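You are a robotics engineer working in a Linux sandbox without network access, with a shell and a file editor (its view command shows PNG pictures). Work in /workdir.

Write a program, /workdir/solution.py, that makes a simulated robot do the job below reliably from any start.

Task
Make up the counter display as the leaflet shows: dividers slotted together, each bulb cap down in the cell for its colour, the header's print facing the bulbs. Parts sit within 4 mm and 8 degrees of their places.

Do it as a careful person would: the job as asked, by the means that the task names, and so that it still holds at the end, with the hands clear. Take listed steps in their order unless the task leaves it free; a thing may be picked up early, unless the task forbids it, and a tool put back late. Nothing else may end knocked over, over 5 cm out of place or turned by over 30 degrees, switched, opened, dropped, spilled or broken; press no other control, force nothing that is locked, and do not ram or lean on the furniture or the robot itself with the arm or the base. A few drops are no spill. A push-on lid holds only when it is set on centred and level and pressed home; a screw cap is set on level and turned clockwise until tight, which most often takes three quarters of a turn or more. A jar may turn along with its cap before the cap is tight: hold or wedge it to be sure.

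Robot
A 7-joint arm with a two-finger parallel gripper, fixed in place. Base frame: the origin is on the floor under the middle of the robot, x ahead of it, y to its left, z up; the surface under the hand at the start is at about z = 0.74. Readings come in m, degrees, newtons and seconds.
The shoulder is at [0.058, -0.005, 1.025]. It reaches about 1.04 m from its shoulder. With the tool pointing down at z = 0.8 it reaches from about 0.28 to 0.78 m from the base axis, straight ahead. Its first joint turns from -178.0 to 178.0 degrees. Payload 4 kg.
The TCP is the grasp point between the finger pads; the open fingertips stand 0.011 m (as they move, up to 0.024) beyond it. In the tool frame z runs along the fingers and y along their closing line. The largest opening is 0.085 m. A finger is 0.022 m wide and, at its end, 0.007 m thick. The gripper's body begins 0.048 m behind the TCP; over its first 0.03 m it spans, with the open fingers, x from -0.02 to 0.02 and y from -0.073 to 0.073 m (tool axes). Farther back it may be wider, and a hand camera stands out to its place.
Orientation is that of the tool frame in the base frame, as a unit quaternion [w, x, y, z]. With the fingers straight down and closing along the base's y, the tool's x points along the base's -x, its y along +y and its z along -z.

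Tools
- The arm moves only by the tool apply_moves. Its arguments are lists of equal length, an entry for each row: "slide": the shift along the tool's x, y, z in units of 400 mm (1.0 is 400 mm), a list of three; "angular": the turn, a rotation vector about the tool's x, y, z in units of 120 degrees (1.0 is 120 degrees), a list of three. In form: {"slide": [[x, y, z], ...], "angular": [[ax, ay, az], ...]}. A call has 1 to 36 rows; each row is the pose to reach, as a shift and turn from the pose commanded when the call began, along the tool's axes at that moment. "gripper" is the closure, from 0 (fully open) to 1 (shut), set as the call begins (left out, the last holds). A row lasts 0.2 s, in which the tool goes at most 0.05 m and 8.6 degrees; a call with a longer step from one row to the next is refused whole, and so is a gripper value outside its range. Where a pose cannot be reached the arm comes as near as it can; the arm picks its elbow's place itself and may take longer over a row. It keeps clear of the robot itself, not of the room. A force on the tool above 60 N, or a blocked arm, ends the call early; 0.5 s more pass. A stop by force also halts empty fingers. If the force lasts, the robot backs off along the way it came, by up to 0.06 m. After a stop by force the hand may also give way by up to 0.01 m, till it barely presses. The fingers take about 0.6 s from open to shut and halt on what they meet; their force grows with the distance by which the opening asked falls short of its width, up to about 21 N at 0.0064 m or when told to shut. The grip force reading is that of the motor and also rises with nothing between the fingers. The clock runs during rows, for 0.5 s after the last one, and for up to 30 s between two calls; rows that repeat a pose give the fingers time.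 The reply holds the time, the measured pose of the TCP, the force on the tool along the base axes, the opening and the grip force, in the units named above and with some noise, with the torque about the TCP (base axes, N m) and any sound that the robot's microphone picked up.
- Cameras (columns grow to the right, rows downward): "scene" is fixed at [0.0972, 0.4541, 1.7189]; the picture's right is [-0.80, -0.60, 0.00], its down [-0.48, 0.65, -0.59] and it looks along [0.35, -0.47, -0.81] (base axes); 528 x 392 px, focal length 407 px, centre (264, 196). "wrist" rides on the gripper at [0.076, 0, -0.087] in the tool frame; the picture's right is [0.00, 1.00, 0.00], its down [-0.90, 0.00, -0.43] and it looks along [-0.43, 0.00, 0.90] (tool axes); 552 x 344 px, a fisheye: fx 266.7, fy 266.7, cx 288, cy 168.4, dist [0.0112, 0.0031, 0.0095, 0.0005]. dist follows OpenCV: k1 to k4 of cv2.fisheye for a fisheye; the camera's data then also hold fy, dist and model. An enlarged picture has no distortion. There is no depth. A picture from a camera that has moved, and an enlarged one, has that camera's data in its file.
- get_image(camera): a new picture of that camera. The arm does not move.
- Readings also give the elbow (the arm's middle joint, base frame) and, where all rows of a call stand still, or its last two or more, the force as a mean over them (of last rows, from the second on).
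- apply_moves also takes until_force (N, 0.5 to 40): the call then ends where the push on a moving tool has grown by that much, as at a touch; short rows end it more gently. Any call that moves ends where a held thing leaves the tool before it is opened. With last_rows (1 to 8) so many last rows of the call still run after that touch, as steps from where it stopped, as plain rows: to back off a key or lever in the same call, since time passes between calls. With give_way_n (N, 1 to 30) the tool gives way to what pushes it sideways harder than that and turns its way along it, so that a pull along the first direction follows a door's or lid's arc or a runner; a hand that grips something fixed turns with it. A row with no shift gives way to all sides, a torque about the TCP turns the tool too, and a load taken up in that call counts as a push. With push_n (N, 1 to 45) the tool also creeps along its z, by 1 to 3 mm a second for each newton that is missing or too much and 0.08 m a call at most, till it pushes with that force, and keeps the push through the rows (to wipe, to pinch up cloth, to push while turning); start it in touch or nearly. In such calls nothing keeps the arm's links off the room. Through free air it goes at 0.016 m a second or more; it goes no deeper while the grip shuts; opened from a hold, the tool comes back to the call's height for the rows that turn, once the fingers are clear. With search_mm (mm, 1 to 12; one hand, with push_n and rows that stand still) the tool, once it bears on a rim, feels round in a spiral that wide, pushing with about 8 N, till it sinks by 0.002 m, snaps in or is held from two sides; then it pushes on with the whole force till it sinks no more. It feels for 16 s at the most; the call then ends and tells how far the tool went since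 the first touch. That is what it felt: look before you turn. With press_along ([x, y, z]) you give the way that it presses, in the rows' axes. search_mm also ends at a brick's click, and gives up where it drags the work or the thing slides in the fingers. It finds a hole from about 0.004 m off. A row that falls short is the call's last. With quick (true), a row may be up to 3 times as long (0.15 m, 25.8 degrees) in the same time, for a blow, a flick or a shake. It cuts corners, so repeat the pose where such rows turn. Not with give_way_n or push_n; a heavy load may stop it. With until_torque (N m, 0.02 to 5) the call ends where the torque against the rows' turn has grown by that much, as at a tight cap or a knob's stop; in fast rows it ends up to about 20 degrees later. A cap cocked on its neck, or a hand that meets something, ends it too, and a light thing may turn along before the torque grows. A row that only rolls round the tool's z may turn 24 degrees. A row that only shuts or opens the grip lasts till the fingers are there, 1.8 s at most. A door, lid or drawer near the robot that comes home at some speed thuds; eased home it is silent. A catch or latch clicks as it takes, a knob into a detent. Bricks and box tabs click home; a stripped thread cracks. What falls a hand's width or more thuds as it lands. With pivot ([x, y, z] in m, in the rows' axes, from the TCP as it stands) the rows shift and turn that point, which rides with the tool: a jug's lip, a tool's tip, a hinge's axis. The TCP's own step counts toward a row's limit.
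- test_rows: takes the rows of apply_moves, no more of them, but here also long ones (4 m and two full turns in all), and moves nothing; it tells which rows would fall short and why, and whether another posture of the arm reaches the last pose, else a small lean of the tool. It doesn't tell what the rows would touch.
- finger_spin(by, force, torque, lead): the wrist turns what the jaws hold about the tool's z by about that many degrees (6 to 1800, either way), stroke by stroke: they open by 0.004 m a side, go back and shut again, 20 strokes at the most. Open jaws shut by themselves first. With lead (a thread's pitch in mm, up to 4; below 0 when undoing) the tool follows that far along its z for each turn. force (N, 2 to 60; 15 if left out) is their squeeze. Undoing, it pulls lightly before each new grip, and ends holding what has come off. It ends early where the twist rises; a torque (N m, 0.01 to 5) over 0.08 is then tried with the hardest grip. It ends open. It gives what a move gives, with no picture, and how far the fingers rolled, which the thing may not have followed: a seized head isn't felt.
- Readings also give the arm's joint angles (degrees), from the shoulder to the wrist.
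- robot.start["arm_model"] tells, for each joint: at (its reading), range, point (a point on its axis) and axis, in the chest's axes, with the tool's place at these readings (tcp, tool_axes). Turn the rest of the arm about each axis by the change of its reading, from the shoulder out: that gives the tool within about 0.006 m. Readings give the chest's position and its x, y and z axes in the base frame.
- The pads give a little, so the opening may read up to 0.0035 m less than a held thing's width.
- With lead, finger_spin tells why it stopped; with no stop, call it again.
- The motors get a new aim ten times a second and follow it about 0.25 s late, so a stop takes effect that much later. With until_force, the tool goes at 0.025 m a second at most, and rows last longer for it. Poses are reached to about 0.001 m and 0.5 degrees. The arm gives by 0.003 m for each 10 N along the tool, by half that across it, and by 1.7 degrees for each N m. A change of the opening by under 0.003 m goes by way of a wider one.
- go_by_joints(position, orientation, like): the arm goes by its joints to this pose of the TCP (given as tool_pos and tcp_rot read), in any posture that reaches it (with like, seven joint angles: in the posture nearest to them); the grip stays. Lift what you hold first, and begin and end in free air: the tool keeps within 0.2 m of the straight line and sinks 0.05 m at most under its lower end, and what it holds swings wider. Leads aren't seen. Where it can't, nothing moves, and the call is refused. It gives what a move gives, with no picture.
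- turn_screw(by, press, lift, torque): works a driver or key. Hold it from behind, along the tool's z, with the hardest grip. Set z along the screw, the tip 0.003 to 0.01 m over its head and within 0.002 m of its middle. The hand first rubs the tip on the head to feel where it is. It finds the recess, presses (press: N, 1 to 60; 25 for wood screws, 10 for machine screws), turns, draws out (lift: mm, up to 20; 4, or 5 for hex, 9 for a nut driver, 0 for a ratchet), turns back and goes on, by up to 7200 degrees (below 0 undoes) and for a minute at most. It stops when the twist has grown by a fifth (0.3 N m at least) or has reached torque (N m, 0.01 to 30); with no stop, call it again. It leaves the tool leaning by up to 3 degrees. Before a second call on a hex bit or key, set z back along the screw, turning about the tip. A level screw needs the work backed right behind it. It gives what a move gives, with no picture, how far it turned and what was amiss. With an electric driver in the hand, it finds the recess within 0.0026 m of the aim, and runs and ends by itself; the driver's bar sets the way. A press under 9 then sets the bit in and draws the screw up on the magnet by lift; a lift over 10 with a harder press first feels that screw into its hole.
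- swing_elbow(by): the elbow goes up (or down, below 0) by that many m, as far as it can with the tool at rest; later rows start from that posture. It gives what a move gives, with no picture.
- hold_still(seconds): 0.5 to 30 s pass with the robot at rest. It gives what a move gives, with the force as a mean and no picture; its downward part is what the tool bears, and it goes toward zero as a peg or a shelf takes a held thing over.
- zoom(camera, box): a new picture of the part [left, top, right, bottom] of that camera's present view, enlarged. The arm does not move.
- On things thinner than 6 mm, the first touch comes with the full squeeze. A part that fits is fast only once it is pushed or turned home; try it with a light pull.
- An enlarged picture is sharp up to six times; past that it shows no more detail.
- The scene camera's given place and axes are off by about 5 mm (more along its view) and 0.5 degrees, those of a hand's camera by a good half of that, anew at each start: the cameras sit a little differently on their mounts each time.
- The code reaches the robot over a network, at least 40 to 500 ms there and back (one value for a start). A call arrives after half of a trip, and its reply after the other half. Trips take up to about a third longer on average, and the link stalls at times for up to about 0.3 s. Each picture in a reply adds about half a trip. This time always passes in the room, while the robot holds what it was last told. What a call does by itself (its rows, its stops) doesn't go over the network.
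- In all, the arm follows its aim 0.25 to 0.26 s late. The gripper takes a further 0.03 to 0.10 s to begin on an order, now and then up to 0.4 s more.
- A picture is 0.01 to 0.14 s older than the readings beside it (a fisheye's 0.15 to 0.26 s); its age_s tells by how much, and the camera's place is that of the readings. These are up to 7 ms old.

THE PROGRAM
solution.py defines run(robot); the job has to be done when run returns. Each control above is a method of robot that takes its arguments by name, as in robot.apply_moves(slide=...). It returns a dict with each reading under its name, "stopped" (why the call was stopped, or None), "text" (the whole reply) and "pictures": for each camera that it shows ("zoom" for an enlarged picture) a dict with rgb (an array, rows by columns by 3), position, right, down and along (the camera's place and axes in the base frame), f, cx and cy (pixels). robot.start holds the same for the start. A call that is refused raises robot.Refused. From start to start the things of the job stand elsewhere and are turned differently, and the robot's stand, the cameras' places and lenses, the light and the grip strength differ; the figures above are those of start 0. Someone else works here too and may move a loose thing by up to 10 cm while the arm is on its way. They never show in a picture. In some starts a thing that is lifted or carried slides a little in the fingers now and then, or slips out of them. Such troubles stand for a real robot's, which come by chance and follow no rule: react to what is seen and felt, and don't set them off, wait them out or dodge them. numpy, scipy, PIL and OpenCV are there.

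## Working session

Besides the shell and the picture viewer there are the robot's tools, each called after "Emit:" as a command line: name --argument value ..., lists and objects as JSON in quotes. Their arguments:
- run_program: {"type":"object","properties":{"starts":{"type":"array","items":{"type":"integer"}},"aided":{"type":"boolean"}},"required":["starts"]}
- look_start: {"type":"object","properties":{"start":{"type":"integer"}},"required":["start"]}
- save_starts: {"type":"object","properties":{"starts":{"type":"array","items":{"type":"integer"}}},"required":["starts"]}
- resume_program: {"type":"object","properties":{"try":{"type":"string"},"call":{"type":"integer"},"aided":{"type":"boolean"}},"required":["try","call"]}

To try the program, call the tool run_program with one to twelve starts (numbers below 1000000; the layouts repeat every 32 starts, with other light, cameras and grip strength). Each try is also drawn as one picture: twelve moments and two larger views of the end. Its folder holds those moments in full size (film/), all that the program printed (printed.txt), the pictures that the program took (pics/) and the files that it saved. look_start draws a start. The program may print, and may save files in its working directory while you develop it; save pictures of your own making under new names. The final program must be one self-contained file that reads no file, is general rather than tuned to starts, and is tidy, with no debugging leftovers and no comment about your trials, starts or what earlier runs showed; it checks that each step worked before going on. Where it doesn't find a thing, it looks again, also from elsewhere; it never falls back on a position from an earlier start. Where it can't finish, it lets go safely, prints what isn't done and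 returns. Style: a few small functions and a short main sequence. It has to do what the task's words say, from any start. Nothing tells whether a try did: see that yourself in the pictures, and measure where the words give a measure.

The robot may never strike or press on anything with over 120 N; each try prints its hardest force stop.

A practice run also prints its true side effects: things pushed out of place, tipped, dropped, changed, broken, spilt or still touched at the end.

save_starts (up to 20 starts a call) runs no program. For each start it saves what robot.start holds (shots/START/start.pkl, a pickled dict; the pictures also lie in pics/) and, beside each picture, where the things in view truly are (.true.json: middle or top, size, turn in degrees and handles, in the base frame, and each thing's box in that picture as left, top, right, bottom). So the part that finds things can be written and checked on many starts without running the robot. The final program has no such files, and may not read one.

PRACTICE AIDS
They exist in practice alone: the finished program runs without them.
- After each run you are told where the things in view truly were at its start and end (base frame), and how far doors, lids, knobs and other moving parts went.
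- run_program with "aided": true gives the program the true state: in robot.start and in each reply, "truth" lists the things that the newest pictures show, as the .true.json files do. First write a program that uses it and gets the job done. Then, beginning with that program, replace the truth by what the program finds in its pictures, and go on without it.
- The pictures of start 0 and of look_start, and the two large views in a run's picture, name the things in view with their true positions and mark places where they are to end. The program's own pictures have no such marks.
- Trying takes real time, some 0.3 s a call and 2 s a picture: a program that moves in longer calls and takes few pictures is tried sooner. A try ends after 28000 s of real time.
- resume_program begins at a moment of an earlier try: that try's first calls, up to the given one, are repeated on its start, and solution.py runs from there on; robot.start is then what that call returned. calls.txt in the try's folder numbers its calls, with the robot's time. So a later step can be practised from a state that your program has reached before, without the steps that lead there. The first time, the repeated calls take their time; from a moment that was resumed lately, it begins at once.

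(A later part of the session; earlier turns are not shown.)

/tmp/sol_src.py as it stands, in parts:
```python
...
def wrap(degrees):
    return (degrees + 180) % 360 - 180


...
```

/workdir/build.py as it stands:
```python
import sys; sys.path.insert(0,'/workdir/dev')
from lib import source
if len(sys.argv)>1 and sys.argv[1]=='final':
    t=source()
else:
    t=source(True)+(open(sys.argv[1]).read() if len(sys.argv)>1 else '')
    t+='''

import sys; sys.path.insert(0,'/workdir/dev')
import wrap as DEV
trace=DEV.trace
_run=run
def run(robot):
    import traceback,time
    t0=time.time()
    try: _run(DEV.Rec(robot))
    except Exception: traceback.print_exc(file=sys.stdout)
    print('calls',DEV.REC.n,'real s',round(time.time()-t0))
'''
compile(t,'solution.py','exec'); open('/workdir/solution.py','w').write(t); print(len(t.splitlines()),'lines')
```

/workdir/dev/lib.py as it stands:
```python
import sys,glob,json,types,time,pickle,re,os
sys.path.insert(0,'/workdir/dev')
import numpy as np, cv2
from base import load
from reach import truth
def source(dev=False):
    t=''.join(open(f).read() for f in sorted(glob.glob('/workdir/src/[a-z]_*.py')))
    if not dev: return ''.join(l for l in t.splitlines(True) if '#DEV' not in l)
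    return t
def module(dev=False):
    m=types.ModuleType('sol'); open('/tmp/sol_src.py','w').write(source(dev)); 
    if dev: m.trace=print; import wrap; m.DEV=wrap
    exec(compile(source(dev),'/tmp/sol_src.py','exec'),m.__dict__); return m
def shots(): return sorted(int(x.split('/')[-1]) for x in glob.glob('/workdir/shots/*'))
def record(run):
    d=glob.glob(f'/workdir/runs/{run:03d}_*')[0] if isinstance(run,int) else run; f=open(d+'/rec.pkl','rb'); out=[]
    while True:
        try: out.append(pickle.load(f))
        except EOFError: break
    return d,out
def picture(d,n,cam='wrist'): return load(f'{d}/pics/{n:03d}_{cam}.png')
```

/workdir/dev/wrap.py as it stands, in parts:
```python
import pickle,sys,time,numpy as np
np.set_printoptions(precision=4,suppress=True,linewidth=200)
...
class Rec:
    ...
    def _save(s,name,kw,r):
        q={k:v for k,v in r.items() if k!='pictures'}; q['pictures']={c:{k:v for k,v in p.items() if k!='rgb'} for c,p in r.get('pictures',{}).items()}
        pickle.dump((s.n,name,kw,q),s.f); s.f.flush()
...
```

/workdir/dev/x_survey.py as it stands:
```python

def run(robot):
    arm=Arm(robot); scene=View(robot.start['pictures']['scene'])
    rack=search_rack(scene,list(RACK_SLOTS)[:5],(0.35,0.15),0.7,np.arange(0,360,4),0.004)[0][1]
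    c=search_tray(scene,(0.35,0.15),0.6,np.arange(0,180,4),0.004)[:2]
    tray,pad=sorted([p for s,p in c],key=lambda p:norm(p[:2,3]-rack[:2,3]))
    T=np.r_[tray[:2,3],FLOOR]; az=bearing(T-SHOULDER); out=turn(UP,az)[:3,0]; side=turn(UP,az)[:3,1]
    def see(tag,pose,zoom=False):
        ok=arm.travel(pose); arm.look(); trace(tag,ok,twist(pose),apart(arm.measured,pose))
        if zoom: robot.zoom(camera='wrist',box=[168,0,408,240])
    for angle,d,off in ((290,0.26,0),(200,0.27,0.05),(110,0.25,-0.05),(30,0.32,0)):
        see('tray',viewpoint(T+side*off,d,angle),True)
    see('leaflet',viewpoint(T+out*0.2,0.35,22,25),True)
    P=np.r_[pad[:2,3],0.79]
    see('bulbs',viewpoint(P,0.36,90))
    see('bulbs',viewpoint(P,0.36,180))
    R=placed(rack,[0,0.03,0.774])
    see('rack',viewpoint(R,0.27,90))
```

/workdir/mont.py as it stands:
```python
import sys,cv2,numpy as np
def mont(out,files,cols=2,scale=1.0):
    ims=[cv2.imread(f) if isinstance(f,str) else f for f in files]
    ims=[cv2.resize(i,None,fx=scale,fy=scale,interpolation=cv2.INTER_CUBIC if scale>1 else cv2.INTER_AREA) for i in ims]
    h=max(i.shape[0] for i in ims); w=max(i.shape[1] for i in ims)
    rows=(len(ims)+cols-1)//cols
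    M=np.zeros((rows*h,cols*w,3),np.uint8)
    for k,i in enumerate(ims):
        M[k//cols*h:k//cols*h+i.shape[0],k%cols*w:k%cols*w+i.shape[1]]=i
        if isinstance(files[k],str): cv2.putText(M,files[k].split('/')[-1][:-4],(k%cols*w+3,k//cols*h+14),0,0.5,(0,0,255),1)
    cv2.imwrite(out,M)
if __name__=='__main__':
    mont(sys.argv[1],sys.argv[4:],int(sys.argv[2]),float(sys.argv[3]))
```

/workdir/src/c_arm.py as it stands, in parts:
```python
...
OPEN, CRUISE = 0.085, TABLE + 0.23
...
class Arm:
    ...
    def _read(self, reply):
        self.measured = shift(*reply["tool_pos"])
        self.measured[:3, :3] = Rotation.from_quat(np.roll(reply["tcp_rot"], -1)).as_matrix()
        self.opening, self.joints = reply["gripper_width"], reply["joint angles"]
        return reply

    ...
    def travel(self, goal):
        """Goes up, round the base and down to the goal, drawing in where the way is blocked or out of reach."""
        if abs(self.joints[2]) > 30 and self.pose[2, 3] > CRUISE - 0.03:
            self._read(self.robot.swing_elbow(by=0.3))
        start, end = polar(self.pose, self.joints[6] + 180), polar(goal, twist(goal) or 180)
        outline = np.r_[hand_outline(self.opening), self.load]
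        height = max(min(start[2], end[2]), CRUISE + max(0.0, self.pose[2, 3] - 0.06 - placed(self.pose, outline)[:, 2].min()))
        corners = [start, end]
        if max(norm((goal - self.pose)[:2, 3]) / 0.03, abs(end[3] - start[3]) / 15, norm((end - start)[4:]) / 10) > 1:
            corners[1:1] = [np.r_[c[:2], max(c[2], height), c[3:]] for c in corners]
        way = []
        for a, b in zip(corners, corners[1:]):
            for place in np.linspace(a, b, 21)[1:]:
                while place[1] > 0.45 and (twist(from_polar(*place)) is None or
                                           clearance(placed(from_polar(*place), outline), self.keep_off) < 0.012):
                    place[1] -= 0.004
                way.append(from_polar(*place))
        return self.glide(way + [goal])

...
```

Emit:
run_program --starts '[1,2,3,5,6,14,24,27]' --aided true

```text
start 1: the program ran to its end; ended at 12 s after 4 calls; force stops 0; side effects: none; picture: runs/009_start1/film.png
truly, at the start (base frame, m): display tray middle [0.584, -0.193, 0.769], turned -137.0 degrees; long divider middle [0.819, -0.028, 0.761], turned -126.0 degrees; long divider middle [0.853, -0.052, 0.761], turned -126.0 degrees; short divider middle [0.716, 0.045, 0.761], turned -126.0 degrees; short divider middle [0.75, 0.021, 0.761], turned -126.0 degrees; short divider middle [0.784, -0.003, 0.761], turned -126.0 degrees; header card middle [0.885, -0.075, 0.823], turned -126.0 degrees; yellow party bulb middle [0.357, -0.594, 0.759], turned -121.0 degrees; blue party bulb middle [0.586, -0.584, 0.776], turned 75.0 degrees; green party bulb middle [0.228, -0.3, 0.776], turned 5.0 degrees; red party bulb middle [0.442, -0.388, 0.78], turned -135.0 degrees; blue party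 bulb middle [0.538, -0.439, 0.776], turned -121.0 degrees; green party bulb middle [0.126, -0.406, 0.776], turned -52.0 degrees; red party bulb middle [0.406, -0.487, 0.776], turned -164.0 degrees; yellow party bulb middle [0.359, -0.16, 0.776], turned -160.0 degrees; green party bulb middle [0.159, -0.504, 0.776], turned 48.0 degrees
truly, at the end (base frame, m): display tray middle [0.584, -0.193, 0.769], turned -137.0 degrees; long divider middle [0.819, -0.028, 0.761], turned -126.0 degrees; long divider middle [0.853, -0.052, 0.761], turned -126.0 degrees; short divider middle [0.716, 0.045, 0.761], turned -126.0 degrees; short divider middle [0.75, 0.021, 0.761], turned -126.0 degrees; short divider middle [0.784, -0.003, 0.761], turned -126.0 degrees; header card middle [0.885, -0.075, 0.823], turned -126.0 degrees; yellow party bulb middle [0.357, -0.594, 0.759], turned -121.0 degrees; blue party bulb middle [0.586, -0.584, 0.776], turned 75.0 degrees; green party bulb middle [0.228, -0.3, 0.776], turned 5.0 degrees; red party bulb middle [0.442, -0.388, 0.78], turned -135.0 degrees; blue party bulb middle [0.538, -0.439, 0.776], turned -121.0 degrees; green party bulb middle [0.126, -0.406, 0.776], turned -52.0 degrees; red party bulb middle [0.406, -0.487, 0.776], turned -164.0 degrees; yellow party bulb middle [0.359, -0.16, 0.776], turned -160.0 degrees; green party bulb middle [0.159, -0.504, 0.776], turned 48.0 degrees
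Traceback (most recent call last):
  File "solution.py", line 446, in run
    try: _run(DEV.Rec(robot))
         ~~~~^^^^^^^^^^^^^^^^
  File "solution.py", line 430, in run
    see('tray',viewpoint(T+side*off,d,angle),True)
    ~~~^^^^^^^^^^^^^^^^^^^^^^^^^^^^^^^^^^^^^^^^^^^
  File "solution.py", line 427, in see
    ok=arm.travel(pose); arm.look(); trace(tag,ok,twist(pose),apart(arm.measured,pose))
                         ~~~~~~~~^^
  File "solution.py", line 332, in look
    picture = self._read(self.robot.get_image(camera=camera))["pictures"][camera]
              ~~~~~~~~~~^^^^^^^^^^^^^^^^^^^^^^^^^^^^^^^^^^^^^
  File "solution.py", line 326, in _read
    self.measured = shift(*reply["tool_pos"])
                           ~~~~~^^^^^^^^^^^^
KeyError: 'tool_pos'
calls 4 real s 9

start 2: the program ran to its end; ended at 6 s after 3 calls; force stops 0; side effects: none; picture: runs/009_start2/film.png
truly, at the start (base frame, m): display tray middle [0.367, 0.421, 0.769], turned -56.0 degrees; long divider middle [0.22, 0.688, 0.761], turned -36.0 degrees; long divider middle [0.244, 0.722, 0.761], turned -36.0 degrees; short divider middle [0.146, 0.586, 0.761], turned -36.0 degrees; short divider middle [0.17, 0.62, 0.761], turned -36.0 degrees; short divider middle [0.195, 0.654, 0.761], turned -36.0 degrees; header card middle [0.268, 0.754, 0.823], turned -36.0 degrees; yellow party bulb middle [0.59, 0.233, 0.78], turned -46.0 degrees; blue party bulb middle [0.459, 0.057, 0.776], turned 156.0 degrees; green party bulb middle [0.731, 0.051, 0.776], turned 134.0 degrees; red party bulb middle [0.529, 0.01, 0.776], turned -145.0 degrees; blue party bulb middle [0.615, 0.414, 0.776], turned 146.0 degrees; green party bulb middle [0.718, 0.257, 0.776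], turned -157.0 degrees; red party bulb middle [0.267, 0.159, 0.776], turned -3.0 degrees; yellow party bulb middle [0.685, -0.016, 0.776], turned -31.0 degrees; green party bulb middle [0.376, 0.114, 0.776], turned -157.0 degrees
truly, at the end (base frame, m): display tray middle [0.367, 0.421, 0.769], turned -56.0 degrees; long divider middle [0.22, 0.688, 0.761], turned -36.0 degrees; long divider middle [0.244, 0.722, 0.761], turned -36.0 degrees; short divider middle [0.146, 0.586, 0.761], turned -36.0 degrees; short divider middle [0.17, 0.62, 0.761], turned -36.0 degrees; short divider middle [0.195, 0.654, 0.761], turned -36.0 degrees; header card middle [0.268, 0.754, 0.823], turned -36.0 degrees; yellow party bulb middle [0.59, 0.233, 0.78], turned -46.0 degrees; blue party bulb middle [0.459, 0.057, 0.776], turned 156.0 degrees; green party bulb middle [0.731, 0.051, 0.776], turned 134.0 degrees; red party bulb middle [0.529, 0.01, 0.776], turned -145.0 degrees; blue party bulb middle [0.615, 0.414, 0.776], turned 146.0 degrees; green party bulb middle [0.718, 0.257, 0.776], turned -157.0 degrees; red party bulb middle [0.267, 0.159, 0.776], turned -3.0 degrees; yellow party bulb middle [0.685, -0.016, 0.776], turned -31.0 degrees; green party bulb middle [0.376, 0.114, 0.776], turned -157.0 degrees
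Traceback (most recent call last):
  File "solution.py", line 446, in run
    try: _run(DEV.Rec(robot))
         ~~~~^^^^^^^^^^^^^^^^
  File "solution.py", line 430, in run
    see('tray',viewpoint(T+side*off,d,angle),True)
    ~~~^^^^^^^^^^^^^^^^^^^^^^^^^^^^^^^^^^^^^^^^^^^
  File "solution.py", line 427, in see
    ok=arm.travel(pose); arm.look(); trace(tag,ok,twist(pose),apart(arm.measured,pose))
                         ~~~~~~~~^^
  File "solution.py", line 332, in look
    picture = self._read(self.robot.get_image(camera=camera))["pictures"][camera]
              ~~~~~~~~~~^^^^^^^^^^^^^^^^^^^^^^^^^^^^^^^^^^^^^
  File "solution.py", line 326, in _read
    self.measured = shift(*reply["tool_pos"])
                           ~~~~~^^^^^^^^^^^^
KeyError: 'tool_pos'
calls 3 real s 10

start 3: the program ran to its end; ended at 5 s after 3 calls; force stops 0; side effects: none; picture: runs/009_start3/film.png
truly, at the start (base frame, m): display tray middle [0.447, 0.044, 0.769], turned -7.0 degrees; long divider middle [0.508, 0.342, 0.761], turned -105.0 degrees; long divider middle [0.549, 0.331, 0.761], turned -105.0 degrees; short divider middle [0.387, 0.375, 0.761], turned -105.0 degrees; short divider middle [0.427, 0.364, 0.761], turned -105.0 degrees; short divider middle [0.468, 0.353, 0.761], turned -105.0 degrees; header card middle [0.587, 0.321, 0.823], turned -105.0 degrees; yellow party bulb middle [0.674, -0.347, 0.776], turned -21.0 degrees; blue party bulb middle [0.31, -0.255, 0.776], turned 46.0 degrees; green party bulb middle [0.523, -0.504, 0.776], turned -83.0 degrees; red party bulb middle [0.545, -0.168, 0.776], turned 2.0 degrees; blue party bulb middle [0.632, -0.196, 0.776], turned 166.0 degrees; green party bulb middle [0.419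, -0.517, 0.776], turned -169.0 degrees; red party bulb middle [0.657, -0.443, 0.776], turned 70.0 degrees; yellow party bulb middle [0.354, -0.123, 0.776], turned 92.0 degrees; green party bulb middle [0.32, -0.35, 0.776], turned -72.0 degrees
truly, at the end (base frame, m): display tray middle [0.447, 0.044, 0.769], turned -7.0 degrees; long divider middle [0.508, 0.342, 0.761], turned -105.0 degrees; long divider middle [0.549, 0.331, 0.761], turned -105.0 degrees; short divider middle [0.387, 0.375, 0.761], turned -105.0 degrees; short divider middle [0.427, 0.364, 0.761], turned -105.0 degrees; short divider middle [0.468, 0.353, 0.761], turned -105.0 degrees; header card middle [0.587, 0.321, 0.823], turned -105.0 degrees; yellow party bulb middle [0.674, -0.347, 0.776], turned -21.0 degrees; blue party bulb middle [0.31, -0.255, 0.776], turned 46.0 degrees; green party bulb middle [0.523, -0.504, 0.776], turned -83.0 degrees; red party bulb middle [0.545, -0.168, 0.776], turned 2.0 degrees; blue party bulb middle [0.632, -0.196, 0.776], turned 166.0 degrees; green party bulb middle [0.419, -0.517, 0.776], turned -169.0 degrees; red party bulb middle [0.657, -0.443, 0.776], turned 70.0 degrees; yellow party bulb middle [0.354, -0.123, 0.776], turned 92.0 degrees; green party bulb middle [0.32, -0.35, 0.776], turned -72.0 degrees
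Traceback (most recent call last):
  File "solution.py", line 446, in run
    try: _run(DEV.Rec(robot))
         ~~~~^^^^^^^^^^^^^^^^
  File "solution.py", line 430, in run
    see('tray',viewpoint(T+side*off,d,angle),True)
    ~~~^^^^^^^^^^^^^^^^^^^^^^^^^^^^^^^^^^^^^^^^^^^
  File "solution.py", line 427, in see
    ok=arm.travel(pose); arm.look(); trace(tag,ok,twist(pose),apart(arm.measured,pose))
                         ~~~~~~~~^^
  File "solution.py", line 332, in look
    picture = self._read(self.robot.get_image(camera=camera))["pictures"][camera]
              ~~~~~~~~~~^^^^^^^^^^^^^^^^^^^^^^^^^^^^^^^^^^^^^
  File "solution.py", line 326, in _read
    self.measured = shift(*reply["tool_pos"])
                           ~~~~~^^^^^^^^^^^^
KeyError: 'tool_pos'
calls 3 real s 8

start 5: the program ran to its end; ended at 8 s after 3 calls; force stops 0; side effects: none; picture: runs/009_start5/film.png
truly, at the start (base frame, m): display tray middle [0.461, 0.092, 0.769], turned -91.0 degrees; long divider middle [0.537, 0.397, 0.761], turned -87.0 degrees; long divider middle [0.579, 0.399, 0.761], turned -87.0 degrees; short divider middle [0.412, 0.39, 0.761], turned -87.0 degrees; short divider middle [0.454, 0.393, 0.761], turned -87.0 degrees; short divider middle [0.496, 0.395, 0.761], turned -87.0 degrees; header card middle [0.619, 0.401, 0.823], turned -87.0 degrees; yellow party bulb middle [0.745, -0.208, 0.776], turned 79.0 degrees; blue party bulb middle [0.324, -0.352, 0.776], turned 151.0 degrees; green party bulb middle [0.321, -0.251, 0.776], turned -60.0 degrees; red party bulb middle [0.642, 0.128, 0.776], turned 84.0 degrees; blue party bulb middle [0.475, -0.235, 0.78], turned -91.0 degrees; green party bulb middle [0.71, -0.313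, 0.776], turned 20.0 degrees; red party bulb middle [0.371, -0.095, 0.776], turned 28.0 degrees; yellow party bulb middle [0.664, 0.0, 0.776], turned 142.0 degrees; green party bulb middle [0.627, -0.245, 0.776], turned 137.0 degrees
truly, at the end (base frame, m): display tray middle [0.461, 0.092, 0.769], turned -91.0 degrees; long divider middle [0.537, 0.397, 0.761], turned -87.0 degrees; long divider middle [0.579, 0.399, 0.761], turned -87.0 degrees; short divider middle [0.412, 0.39, 0.761], turned -87.0 degrees; short divider middle [0.454, 0.393, 0.761], turned -87.0 degrees; short divider middle [0.496, 0.395, 0.761], turned -87.0 degrees; header card middle [0.619, 0.401, 0.823], turned -87.0 degrees; yellow party bulb middle [0.745, -0.208, 0.776], turned 79.0 degrees; blue party bulb middle [0.324, -0.352, 0.776], turned 151.0 degrees; green party bulb middle [0.321, -0.251, 0.776], turned -60.0 degrees; red party bulb middle [0.642, 0.128, 0.776], turned 84.0 degrees; blue party bulb middle [0.475, -0.235, 0.78], turned -91.0 degrees; green party bulb middle [0.71, -0.313, 0.776], turned 20.0 degrees; red party bulb middle [0.371, -0.095, 0.776], turned 28.0 degrees; yellow party bulb middle [0.664, 0.0, 0.776], turned 142.0 degrees; green party bulb middle [0.627, -0.245, 0.776], turned 137.0 degrees
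Traceback (most recent call last):
  File "solution.py", line 446, in run
    try: _run(DEV.Rec(robot))
         ~~~~^^^^^^^^^^^^^^^^
  File "solution.py", line 430, in run
    see('tray',viewpoint(T+side*off,d,angle),True)
    ~~~^^^^^^^^^^^^^^^^^^^^^^^^^^^^^^^^^^^^^^^^^^^
  File "solution.py", line 427, in see
    ok=arm.travel(pose); arm.look(); trace(tag,ok,twist(pose),apart(arm.measured,pose))
                         ~~~~~~~~^^
  File "solution.py", line 332, in look
    picture = self._read(self.robot.get_image(camera=camera))["pictures"][camera]
              ~~~~~~~~~~^^^^^^^^^^^^^^^^^^^^^^^^^^^^^^^^^^^^^
  File "solution.py", line 326, in _read
    self.measured = shift(*reply["tool_pos"])
                           ~~~~~^^^^^^^^^^^^
KeyError: 'tool_pos'
calls 3 real s 9

start 6: the program ran to its end; ended at 5 s after 2 calls; force stops 0; side effects: none; picture: runs/009_start6/film.png
truly, at the start (base frame, m): display tray middle [0.271, 0.482, 0.769], turned -47.0 degrees; long divider middle [0.081, 0.699, 0.761], turned -54.0 degrees; long divider middle [0.115, 0.724, 0.761], turned -54.0 degrees; short divider middle [-0.021, 0.625, 0.761], turned -54.0 degrees; short divider middle [0.013, 0.65, 0.761], turned -54.0 degrees; short divider middle [0.047, 0.674, 0.761], turned -54.0 degrees; header card middle [0.147, 0.747, 0.823], turned -54.0 degrees; yellow party bulb middle [0.227, 0.27, 0.776], turned -68.0 degrees; blue party bulb middle [0.466, 0.124, 0.776], turned 138.0 degrees; green party bulb middle [0.527, 0.049, 0.776], turned -175.0 degrees; red party bulb middle [0.547, 0.282, 0.78], turned 177.0 degrees; blue party bulb middle [0.481, 0.54, 0.776], turned -33.0 degrees; green party bulb middle [0.553, 0.46, 0.776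], turned -106.0 degrees; red party bulb middle [0.415, 0.327, 0.78], turned -45.0 degrees; yellow party bulb middle [0.711, 0.389, 0.776], turned -151.0 degrees; green party bulb middle [0.359, 0.176, 0.776], turned -90.0 degrees
truly, at the end (base frame, m): display tray middle [0.271, 0.482, 0.769], turned -47.0 degrees; long divider middle [0.081, 0.699, 0.761], turned -54.0 degrees; long divider middle [0.115, 0.724, 0.761], turned -54.0 degrees; short divider middle [-0.021, 0.625, 0.761], turned -54.0 degrees; short divider middle [0.013, 0.65, 0.761], turned -54.0 degrees; short divider middle [0.047, 0.674, 0.761], turned -54.0 degrees; header card middle [0.147, 0.747, 0.823], turned -54.0 degrees; yellow party bulb middle [0.227, 0.27, 0.776], turned -68.0 degrees; blue party bulb middle [0.466, 0.124, 0.776], turned 138.0 degrees; green party bulb middle [0.527, 0.049, 0.776], turned -175.0 degrees; red party bulb middle [0.547, 0.282, 0.78], turned 177.0 degrees; blue party bulb middle [0.481, 0.54, 0.776], turned -33.0 degrees; green party bulb middle [0.553, 0.46, 0.776], turned -106.0 degrees; red party bulb middle [0.415, 0.327, 0.78], turned -45.0 degrees; yellow party bulb middle [0.711, 0.389, 0.776], turned -151.0 degrees; green party bulb middle [0.359, 0.176, 0.776], turned -90.0 degrees
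Traceback (most recent call last):
  File "solution.py", line 446, in run
    try: _run(DEV.Rec(robot))
         ~~~~^^^^^^^^^^^^^^^^
  File "solution.py", line 430, in run
    see('tray',viewpoint(T+side*off,d,angle),True)
    ~~~^^^^^^^^^^^^^^^^^^^^^^^^^^^^^^^^^^^^^^^^^^^
  File "solution.py", line 427, in see
    ok=arm.travel(pose); arm.look(); trace(tag,ok,twist(pose),apart(arm.measured,pose))
                         ~~~~~~~~^^
  File "solution.py", line 332, in look
    picture = self._read(self.robot.get_image(camera=camera))["pictures"][camera]
              ~~~~~~~~~~^^^^^^^^^^^^^^^^^^^^^^^^^^^^^^^^^^^^^
  File "solution.py", line 326, in _read
    self.measured = shift(*reply["tool_pos"])
                           ~~~~~^^^^^^^^^^^^
KeyError: 'tool_pos'
calls 2 real s 7

start 14: the program ran to its end; ended at 4 s after 2 calls; force stops 0; side effects: none; picture: runs/009_start14/film.png
truly, at the start (base frame, m): display tray middle [0.382, 0.456, 0.769], turned 45.0 degrees; long divider middle [0.166, 0.707, 0.761], turned -24.0 degrees; long divider middle [0.183, 0.745, 0.761], turned -24.0 degrees; short divider middle [0.116, 0.591, 0.761], turned -24.0 degrees; short divider middle [0.133, 0.63, 0.761], turned -24.0 degrees; short divider middle [0.15, 0.668, 0.761], turned -24.0 degrees; header card middle [0.199, 0.781, 0.823], turned -24.0 degrees; yellow party bulb middle [0.598, 0.312, 0.776], turned 72.0 degrees; blue party bulb middle [0.732, 0.099, 0.776], turned 112.0 degrees; green party bulb middle [0.726, 0.32, 0.776], turned 100.0 degrees; red party bulb middle [0.665, -0.001, 0.776], turned -103.0 degrees; blue party bulb middle [0.573, 0.169, 0.78], turned -45.0 degrees; green party bulb middle [0.495, 0.058, 0.776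], turned -51.0 degrees; red party bulb middle [0.158, 0.42, 0.776], turned -32.0 degrees; yellow party bulb middle [0.23, 0.295, 0.776], turned -20.0 degrees; green party bulb middle [0.406, 0.251, 0.776], turned -44.0 degrees
truly, at the end (base frame, m): display tray middle [0.382, 0.456, 0.769], turned 45.0 degrees; long divider middle [0.166, 0.707, 0.761], turned -24.0 degrees; long divider middle [0.183, 0.745, 0.761], turned -24.0 degrees; short divider middle [0.116, 0.591, 0.761], turned -24.0 degrees; short divider middle [0.133, 0.63, 0.761], turned -24.0 degrees; short divider middle [0.15, 0.668, 0.761], turned -24.0 degrees; header card middle [0.199, 0.781, 0.823], turned -24.0 degrees; yellow party bulb middle [0.598, 0.312, 0.776], turned 72.0 degrees; blue party bulb middle [0.732, 0.099, 0.776], turned 112.0 degrees; green party bulb middle [0.726, 0.32, 0.776], turned 100.0 degrees; red party bulb middle [0.665, -0.001, 0.776], turned -103.0 degrees; blue party bulb middle [0.573, 0.169, 0.78], turned -45.0 degrees; green party bulb middle [0.495, 0.058, 0.776], turned -51.0 degrees; red party bulb middle [0.158, 0.42, 0.776], turned -32.0 degrees; yellow party bulb middle [0.23, 0.295, 0.776], turned -20.0 degrees; green party bulb middle [0.406, 0.251, 0.776], turned -44.0 degrees
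Traceback (most recent call last):
  File "solution.py", line 446, in run
    try: _run(DEV.Rec(robot))
         ~~~~^^^^^^^^^^^^^^^^
  File "solution.py", line 430, in run
    see('tray',viewpoint(T+side*off,d,angle),True)
    ~~~^^^^^^^^^^^^^^^^^^^^^^^^^^^^^^^^^^^^^^^^^^^
  File "solution.py", line 427, in see
    ok=arm.travel(pose); arm.look(); trace(tag,ok,twist(pose),apart(arm.measured,pose))
                         ~~~~~~~~^^
  File "solution.py", line 332, in look
    picture = self._read(self.robot.get_image(camera=camera))["pictures"][camera]
              ~~~~~~~~~~^^^^^^^^^^^^^^^^^^^^^^^^^^^^^^^^^^^^^
  File "solution.py", line 326, in _read
    self.measured = shift(*reply["tool_pos"])
                           ~~~~~^^^^^^^^^^^^
KeyError: 'tool_pos'
calls 2 real s 7

start 24: the program ran to its end; ended at 5 s after 2 calls; force stops 0; side effects: none; picture: runs/009_start24/film.png
truly, at the start (base frame, m): display tray middle [0.303, 0.515, 0.769], turned -45.0 degrees; long divider middle [0.045, 0.735, 0.761], turned -30.0 degrees; long divider middle [0.066, 0.772, 0.761], turned -30.0 degrees; short divider middle [-0.019, 0.626, 0.761], turned -30.0 degrees; short divider middle [0.003, 0.663, 0.761], turned -30.0 degrees; short divider middle [0.024, 0.699, 0.761], turned -30.0 degrees; header card middle [0.086, 0.806, 0.823], turned -30.0 degrees; yellow party bulb middle [0.715, 0.412, 0.776], turned 109.0 degrees; blue party bulb middle [0.381, 0.238, 0.776], turned -25.0 degrees; green party bulb middle [0.53, 0.572, 0.776], turned 18.0 degrees; red party bulb middle [0.625, 0.275, 0.78], turned -49.0 degrees; blue party bulb middle [0.619, 0.446, 0.776], turned -131.0 degrees; green party bulb middle [0.561, 0.493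, 0.776], turned -38.0 degrees; red party bulb middle [0.447, 0.153, 0.776], turned -166.0 degrees; yellow party bulb middle [0.159, 0.441, 0.776], turned 141.0 degrees; green party bulb middle [0.677, 0.33, 0.776], turned 124.0 degrees
truly, at the end (base frame, m): display tray middle [0.303, 0.515, 0.769], turned -45.0 degrees; long divider middle [0.045, 0.735, 0.761], turned -30.0 degrees; long divider middle [0.066, 0.772, 0.761], turned -30.0 degrees; short divider middle [-0.019, 0.626, 0.761], turned -30.0 degrees; short divider middle [0.003, 0.663, 0.761], turned -30.0 degrees; short divider middle [0.024, 0.699, 0.761], turned -30.0 degrees; header card middle [0.086, 0.806, 0.823], turned -30.0 degrees; yellow party bulb middle [0.715, 0.412, 0.776], turned 109.0 degrees; blue party bulb middle [0.381, 0.238, 0.776], turned -25.0 degrees; green party bulb middle [0.53, 0.572, 0.776], turned 18.0 degrees; red party bulb middle [0.625, 0.275, 0.78], turned -49.0 degrees; blue party bulb middle [0.619, 0.446, 0.776], turned -131.0 degrees; green party bulb middle [0.561, 0.493, 0.776], turned -38.0 degrees; red party bulb middle [0.447, 0.153, 0.776], turned -166.0 degrees; yellow party bulb middle [0.159, 0.441, 0.776], turned 141.0 degrees; green party bulb middle [0.677, 0.33, 0.776], turned 124.0 degrees
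Traceback (most recent call last):
  File "solution.py", line 446, in run
    try: _run(DEV.Rec(robot))
         ~~~~^^^^^^^^^^^^^^^^
  File "solution.py", line 430, in run
    see('tray',viewpoint(T+side*off,d,angle),True)
    ~~~^^^^^^^^^^^^^^^^^^^^^^^^^^^^^^^^^^^^^^^^^^^
  File "solution.py", line 427, in see
    ok=arm.travel(pose); arm.look(); trace(tag,ok,twist(pose),apart(arm.measured,pose))
                         ~~~~~~~~^^
  File "solution.py", line 332, in look
    picture = self._read(self.robot.get_image(camera=camera))["pictures"][camera]
              ~~~~~~~~~~^^^^^^^^^^^^^^^^^^^^^^^^^^^^^^^^^^^^^
  File "solution.py", line 326, in _read
    self.measured = shift(*reply["tool_pos"])
                           ~~~~~^^^^^^^^^^^^
KeyError: 'tool_pos'
calls 2 real s 6

start 27: the program ran to its end; ended at 5 s after 2 calls; force stops 0; side effects: none; picture: runs/009_start27/film.png
truly, at the start (base frame, m): display tray middle [0.263, 0.509, 0.769], turned 45.0 degrees; long divider middle [0.054, 0.736, 0.761], turned -58.0 degrees; long divider middle [0.09, 0.758, 0.761], turned -58.0 degrees; short divider middle [-0.053, 0.67, 0.761], turned -58.0 degrees; short divider middle [-0.017, 0.692, 0.761], turned -58.0 degrees; short divider middle [0.019, 0.714, 0.761], turned -58.0 degrees; header card middle [0.124, 0.778, 0.823], turned -58.0 degrees; yellow party bulb middle [0.631, 0.09, 0.776], turned 81.0 degrees; blue party bulb middle [0.493, 0.035, 0.776], turned -35.0 degrees; green party bulb middle [0.729, 0.224, 0.776], turned -161.0 degrees; red party bulb middle [0.375, 0.394, 0.776], turned -90.0 degrees; blue party bulb middle [0.546, 0.412, 0.776], turned -43.0 degrees; green party bulb middle [0.306, 0.334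, 0.776], turned 32.0 degrees; red party bulb middle [0.416, 0.122, 0.776], turned -99.0 degrees; yellow party bulb middle [0.638, 0.373, 0.776], turned -5.0 degrees; green party bulb middle [0.503, 0.152, 0.78], turned -45.0 degrees
truly, at the end (base frame, m): display tray middle [0.263, 0.509, 0.769], turned 45.0 degrees; long divider middle [0.054, 0.736, 0.761], turned -58.0 degrees; long divider middle [0.09, 0.758, 0.761], turned -58.0 degrees; short divider middle [-0.053, 0.67, 0.761], turned -58.0 degrees; short divider middle [-0.017, 0.692, 0.761], turned -58.0 degrees; short divider middle [0.019, 0.714, 0.761], turned -58.0 degrees; header card middle [0.124, 0.778, 0.823], turned -58.0 degrees; yellow party bulb middle [0.631, 0.09, 0.776], turned 81.0 degrees; blue party bulb middle [0.493, 0.035, 0.776], turned -35.0 degrees; green party bulb middle [0.729, 0.224, 0.776], turned -161.0 degrees; red party bulb middle [0.375, 0.394, 0.776], turned -90.0 degrees; blue party bulb middle [0.546, 0.412, 0.776], turned -43.0 degrees; green party bulb middle [0.306, 0.334, 0.776], turned 32.0 degrees; red party bulb middle [0.416, 0.122, 0.776], turned -99.0 degrees; yellow party bulb middle [0.638, 0.373, 0.776], turned -5.0 degrees; green party bulb middle [0.503, 0.152, 0.78], turned -45.0 degrees
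Traceback (most recent call last):
  File "solution.py", line 446, in run
    try: _run(DEV.Rec(robot))
         ~~~~^^^^^^^^^^^^^^^^
  File "solution.py", line 430, in run
    see('tray',viewpoint(T+side*off,d,angle),True)
    ~~~^^^^^^^^^^^^^^^^^^^^^^^^^^^^^^^^^^^^^^^^^^^
  File "solution.py", line 427, in see
    ok=arm.travel(pose); arm.look(); trace(tag,ok,twist(pose),apart(arm.measured,pose))
                         ~~~~~~~~^^
  File "solution.py", line 332, in look
    picture = self._read(self.robot.get_image(camera=camera))["pictures"][camera]
              ~~~~~~~~~~^^^^^^^^^^^^^^^^^^^^^^^^^^^^^^^^^^^^^
  File "solution.py", line 326, in _read
    self.measured = shift(*reply["tool_pos"])
                           ~~~~~^^^^^^^^^^^^
KeyError: 'tool_pos'
calls 2 real s 6
```

```bash
cd /workdir; ls runs; cat runs/*_start1/log.txt | cut -c1-330; ls runs/*_start1/pics
```

```text
003_start0
004_start0
006_start0
007_start0
008_start0
009_start1
009_start14
009_start2
009_start24
009_start27
009_start3
009_start5
009_start6
  #1 swing_elbow {'by': 0.3} t=2.8 p=[0.4875, -0.134, 1.028] F=[0.0, 0.4, 0.5] T=[0.03, 0.0, -0.01] w=0.0851 g=0.0 j=[8, 22, 37, 86, -14, 76, -150]  out of reach, approached as far as the arm can: row 1
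  #2 apply_moves {'rows': 18} t=7.1 p=[0.5308, -0.1749, 0.9992] F=[-0.1, 0.1, 0.2] T=[0.0, -0.01, 0.04] w=0.0851 g=0.0 j=[-16, 28, 8, 78, -4, 74, -22]  
  #3 apply_moves {'rows': 20} t=11.8 p=[0.5675, -0.2233, 0.9292] F=[-1.0, 0.1, 0.1] T=[0.02, -0.03, 0.0] w=0.0851 g=0.0 j=[-36, 41, -24, 73, 16, 70, 101]  
  #4 get_image {'camera': 'wrist'} t=None p=None F=None T=None w=None g=None j=[]  taken
000_scene.json
000_scene.png
000_wrist.json
000_wrist.png
005_wrist.json
005_wrist.png
```

```bash
cd /workdir; python - <<'E'
import re
p='src/c_arm.py'; t=open(p).read()
t=t.replace('picture = self._read(self.robot.get_image(camera=camera))["pictures"][camera]','picture = self.robot.get_image(camera=camera)["pictures"][camera]')
t=t.replace('''        if abs(self.joints[2]) > 30 and self.pose[2, 3] > CRUISE - 0.03:
            self._read(self.robot.swing_elbow(by=0.3))
''','')
open(p,'w').write(t)
p='dev/wrap.py'; t=open(p).read()
t=t.replace("{c:{k:v for k,v in p.items() if k!='rgb'} for","{c:{k:(v if k!='rgb' else cv2.imencode('.png',v)[1]) for k,v in p.items()} for").replace('import pickle,sys','import cv2,pickle,sys')
open(p,'w').write(t)
p='dev/lib.py'; t=open(p).read()
t=t.replace("    return d,out\n","    for r in out:\n        for p in r[3]['pictures'].values(): p['rgb']=cv2.imdecode(p['rgb'],1)\n    return out\n").replace("d=glob.glob(f'/workdir/runs/{run:03d}_*')[0] if isinstance(run,int) else run;","d=glob.glob(f'/workdir/runs/{run:03d}_start{start}')[0];").replace("def record(run):","def record(run,start='*'):")
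t=t[:t.index('def picture(')]+"def pics(rec,cam='wrist'): return [(r[0],r[3]['pictures'][cam]) for r in rec[1:] if cam in r[3]['pictures']]\n"
open(p,'w').write(t)
E
rm -rf runs/009_*; python build.py dev/x_survey.py; df -h /workdir | tail -1
```

```text
446 lines
/dev/vda        252G  1.5G   80G   2% /
```

Emit:
run_program --starts '[1]' --aided true

```text
start 1: the program ran to its end; ended at 37 s after 22 calls; force stops 0; side effects: none; picture: runs/010_start1/film.png
truly, at the start (base frame, m): display tray middle [0.584, -0.193, 0.769], turned -137.0 degrees; long divider middle [0.819, -0.028, 0.761], turned -126.0 degrees; long divider middle [0.853, -0.052, 0.761], turned -126.0 degrees; short divider middle [0.716, 0.045, 0.761], turned -126.0 degrees; short divider middle [0.75, 0.021, 0.761], turned -126.0 degrees; short divider middle [0.784, -0.003, 0.761], turned -126.0 degrees; header card middle [0.885, -0.075, 0.823], turned -126.0 degrees; yellow party bulb middle [0.357, -0.594, 0.759], turned -121.0 degrees; blue party bulb middle [0.586, -0.584, 0.776], turned 75.0 degrees; green party bulb middle [0.228, -0.3, 0.776], turned 5.0 degrees; red party bulb middle [0.442, -0.388, 0.78], turned -135.0 degrees; blue party bulb middle [0.538, -0.439, 0.776], turned -121.0 degrees; green party bulb middle [0.126, -0.406, 0.776], turned -52.0 degrees; red party bulb middle [0.406, -0.487, 0.776], turned -164.0 degrees; yellow party bulb middle [0.359, -0.16, 0.776], turned -160.0 degrees; green party bulb middle [0.159, -0.504, 0.776], turned 48.0 degrees
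truly, at the end (base frame, m): display tray middle [0.584, -0.193, 0.769], turned -137.0 degrees; long divider middle [0.819, -0.028, 0.761], turned -126.0 degrees; long divider middle [0.853, -0.052, 0.761], turned -126.0 degrees; short divider middle [0.716, 0.045, 0.761], turned -126.0 degrees; short divider middle [0.75, 0.021, 0.761], turned -126.0 degrees; short divider middle [0.784, -0.003, 0.761], turned -126.0 degrees; header card middle [0.885, -0.075, 0.823], turned -126.0 degrees; yellow party bulb middle [0.357, -0.594, 0.759], turned -121.0 degrees; blue party bulb middle [0.586, -0.584, 0.776], turned 75.0 degrees; green party bulb middle [0.228, -0.3, 0.776], turned 5.0 degrees; red party bulb middle [0.442, -0.388, 0.78], turned -135.0 degrees; blue party bulb middle [0.538, -0.439, 0.776], turned -121.0 degrees; green party bulb middle [0.126, -0.406, 0.776], turned -52.0 degrees; red party bulb middle [0.406, -0.487, 0.776], turned -164.0 degrees; yellow party bulb middle [0.359, -0.16, 0.776], turned -160.0 degrees; green party bulb middle [0.159, -0.504, 0.776], turned 48.0 degrees
calls 22 real s 31
```

```bash
cd /workdir; cat runs/*_start1/log.txt | cut -c1-230; python mont.py v/m.png 3 1.1 runs/*_start1/pics/*wrist.png
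```

```text
  #1 apply_moves {'rows': 18} t=5.4 p=[0.5304, -0.1751, 0.9998] F=[0.0, -0.1, 1.1] T=[0.0, 0.02, 0.01] w=0.0851 g=0.1 j=[-11, 28, 15, 78, -8, 74, -19]  
  #2 apply_moves {'rows': 20} t=10.1 p=[0.5677, -0.2236, 0.9295] F=[-0.2, -0.2, -0.1] T=[0.0, 0.03, 0.04] w=0.0851 g=0.1 j=[-32, 40, -16, 73, 11, 69, 105]  
  #3 get_image {'camera': 'wrist'} t=None p=None F=None T=None w=None g=None j=[]  taken
tray True 292.4219542325824 0.0019197973542968555
  #4 zoom {'camera': 'wrist', 'box': [168, 0, 408, 240]} t=None p=None F=None T=None w=None g=None j=[]  1.85 times; it has an f, cx and cy of its own
  #5 apply_moves {'rows': 15} t=14.3 p=[0.5659, -0.1524, 0.9377] F=[-0.1, 0.1, 0.2] T=[0.01, 0.03, 0.01] w=0.0851 g=0.0 j=[-15, 35, 3, 78, -2, 67, 23]  
  #6 get_image {'camera': 'wrist'} t=None p=None F=None T=None w=None g=None j=[]  taken
tray True 200.85584178686713 0.00228549118184633
  #7 zoom {'camera': 'wrist', 'box': [168, 0, 408, 240]} t=None p=None F=None T=None w=None g=None j=[]  1.85 times; it has an f, cx and cy of its own
  #8 apply_moves {'rows': 17} t=18.9 p=[0.5549, -0.217, 0.9207] F=[0.4, -0.3, 0.8] T=[0.01, 0.01, -0.01] w=0.0851 g=0.0 j=[-9, 39, 27, 78, -18, 68, -59]  
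  #9 get_image {'camera': 'wrist'} t=None p=None F=None T=None w=None g=None j=[]  taken
tray True 107.3135525419254 0.0009820213064353732
  #10 zoom {'camera': 'wrist', 'box': [168, 0, 408, 240]} t=None p=None F=None T=None w=None g=None j=[]  1.85 times; it has an f, cx and cy of its own
  #11 apply_moves {'rows': 13} t=22.8 p=[0.5836, -0.1964, 0.9898] F=[0.7, -0.1, -0.2] T=[-0.02, 0.02, -0.03] w=0.0851 g=0.2 j=[1, 41, 46, 66, -28, 84, -131]  
  #12 get_image {'camera': 'wrist'} t=None p=None F=None T=None w=None g=None j=[]  taken
tray True 29.320816673802014 0.0012120678761443182
  #13 zoom {'camera': 'wrist', 'box': [168, 0, 408, 240]} t=None p=None F=None T=None w=None g=None j=[]  1.85 times; it has an f, cx and cy of its own
  #14 apply_moves {'rows': 6} t=25.1 p=[0.6625, -0.2305, 0.9999] F=[0.5, 0.4, -0.1] T=[-0.03, 0.07, 0.0] w=0.0851 g=0.0 j=[5, 36, 47, 79, -38, 53, -132]  
  #15 get_image {'camera': 'wrist'} t=None p=None F=None T=None w=None g=None j=[]  taken
leaflet True 21.592266814856114 0.002850189069469552
  #16 zoom {'camera': 'wrist', 'box': [168, 0, 408, 240]} t=None p=None F=None T=None w=None g=None j=[]  1.85 times; it has an f, cx and cy of its own
  #17 apply_moves {'rows': 11} t=28.6 p=[0.3273, -0.4165, 1.0564] F=[0.1, -0.4, 0.5] T=[-0.02, 0.0, 0.0] w=0.0851 g=0.1 j=[-32, 29, 43, 72, -20, 86, -75]  
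  #18 get_image {'camera': 'wrist'} t=None p=None F=None T=None w=None g=None j=[]  taken
bulbs True 89.37306597887795 0.0015963975853149947
  #19 apply_moves {'rows': 14} t=32.3 p=[0.3183, -0.4129, 1.0553] F=[0.6, 0.6, -0.2] T=[0.04, 0.01, 0.01] w=0.0851 g=0.0 j=[-44, 25, 23, 74, -10, 83, 8]  
  #20 get_image {'camera': 'wrist'} t=None p=None F=None T=None w=None g=None j=[]  taken
bulbs True 180.0 0.001213858647495536
  #21 apply_moves {'rows': 17} t=36.7 p=[0.7745, -0.01, 0.9498] F=[0.3, -0.4, -0.1] T=[0.06, 0.01, 0.03] w=0.0851 g=0.1 j=[3, 63, 24, 19, -21, 94, -88]  
  #22 get_image {'camera': 'wrist'} t=None p=None F=None T=None w=None g=None j=[]  taken
rack True 88.08860929671175 0.0025835412731624236
```

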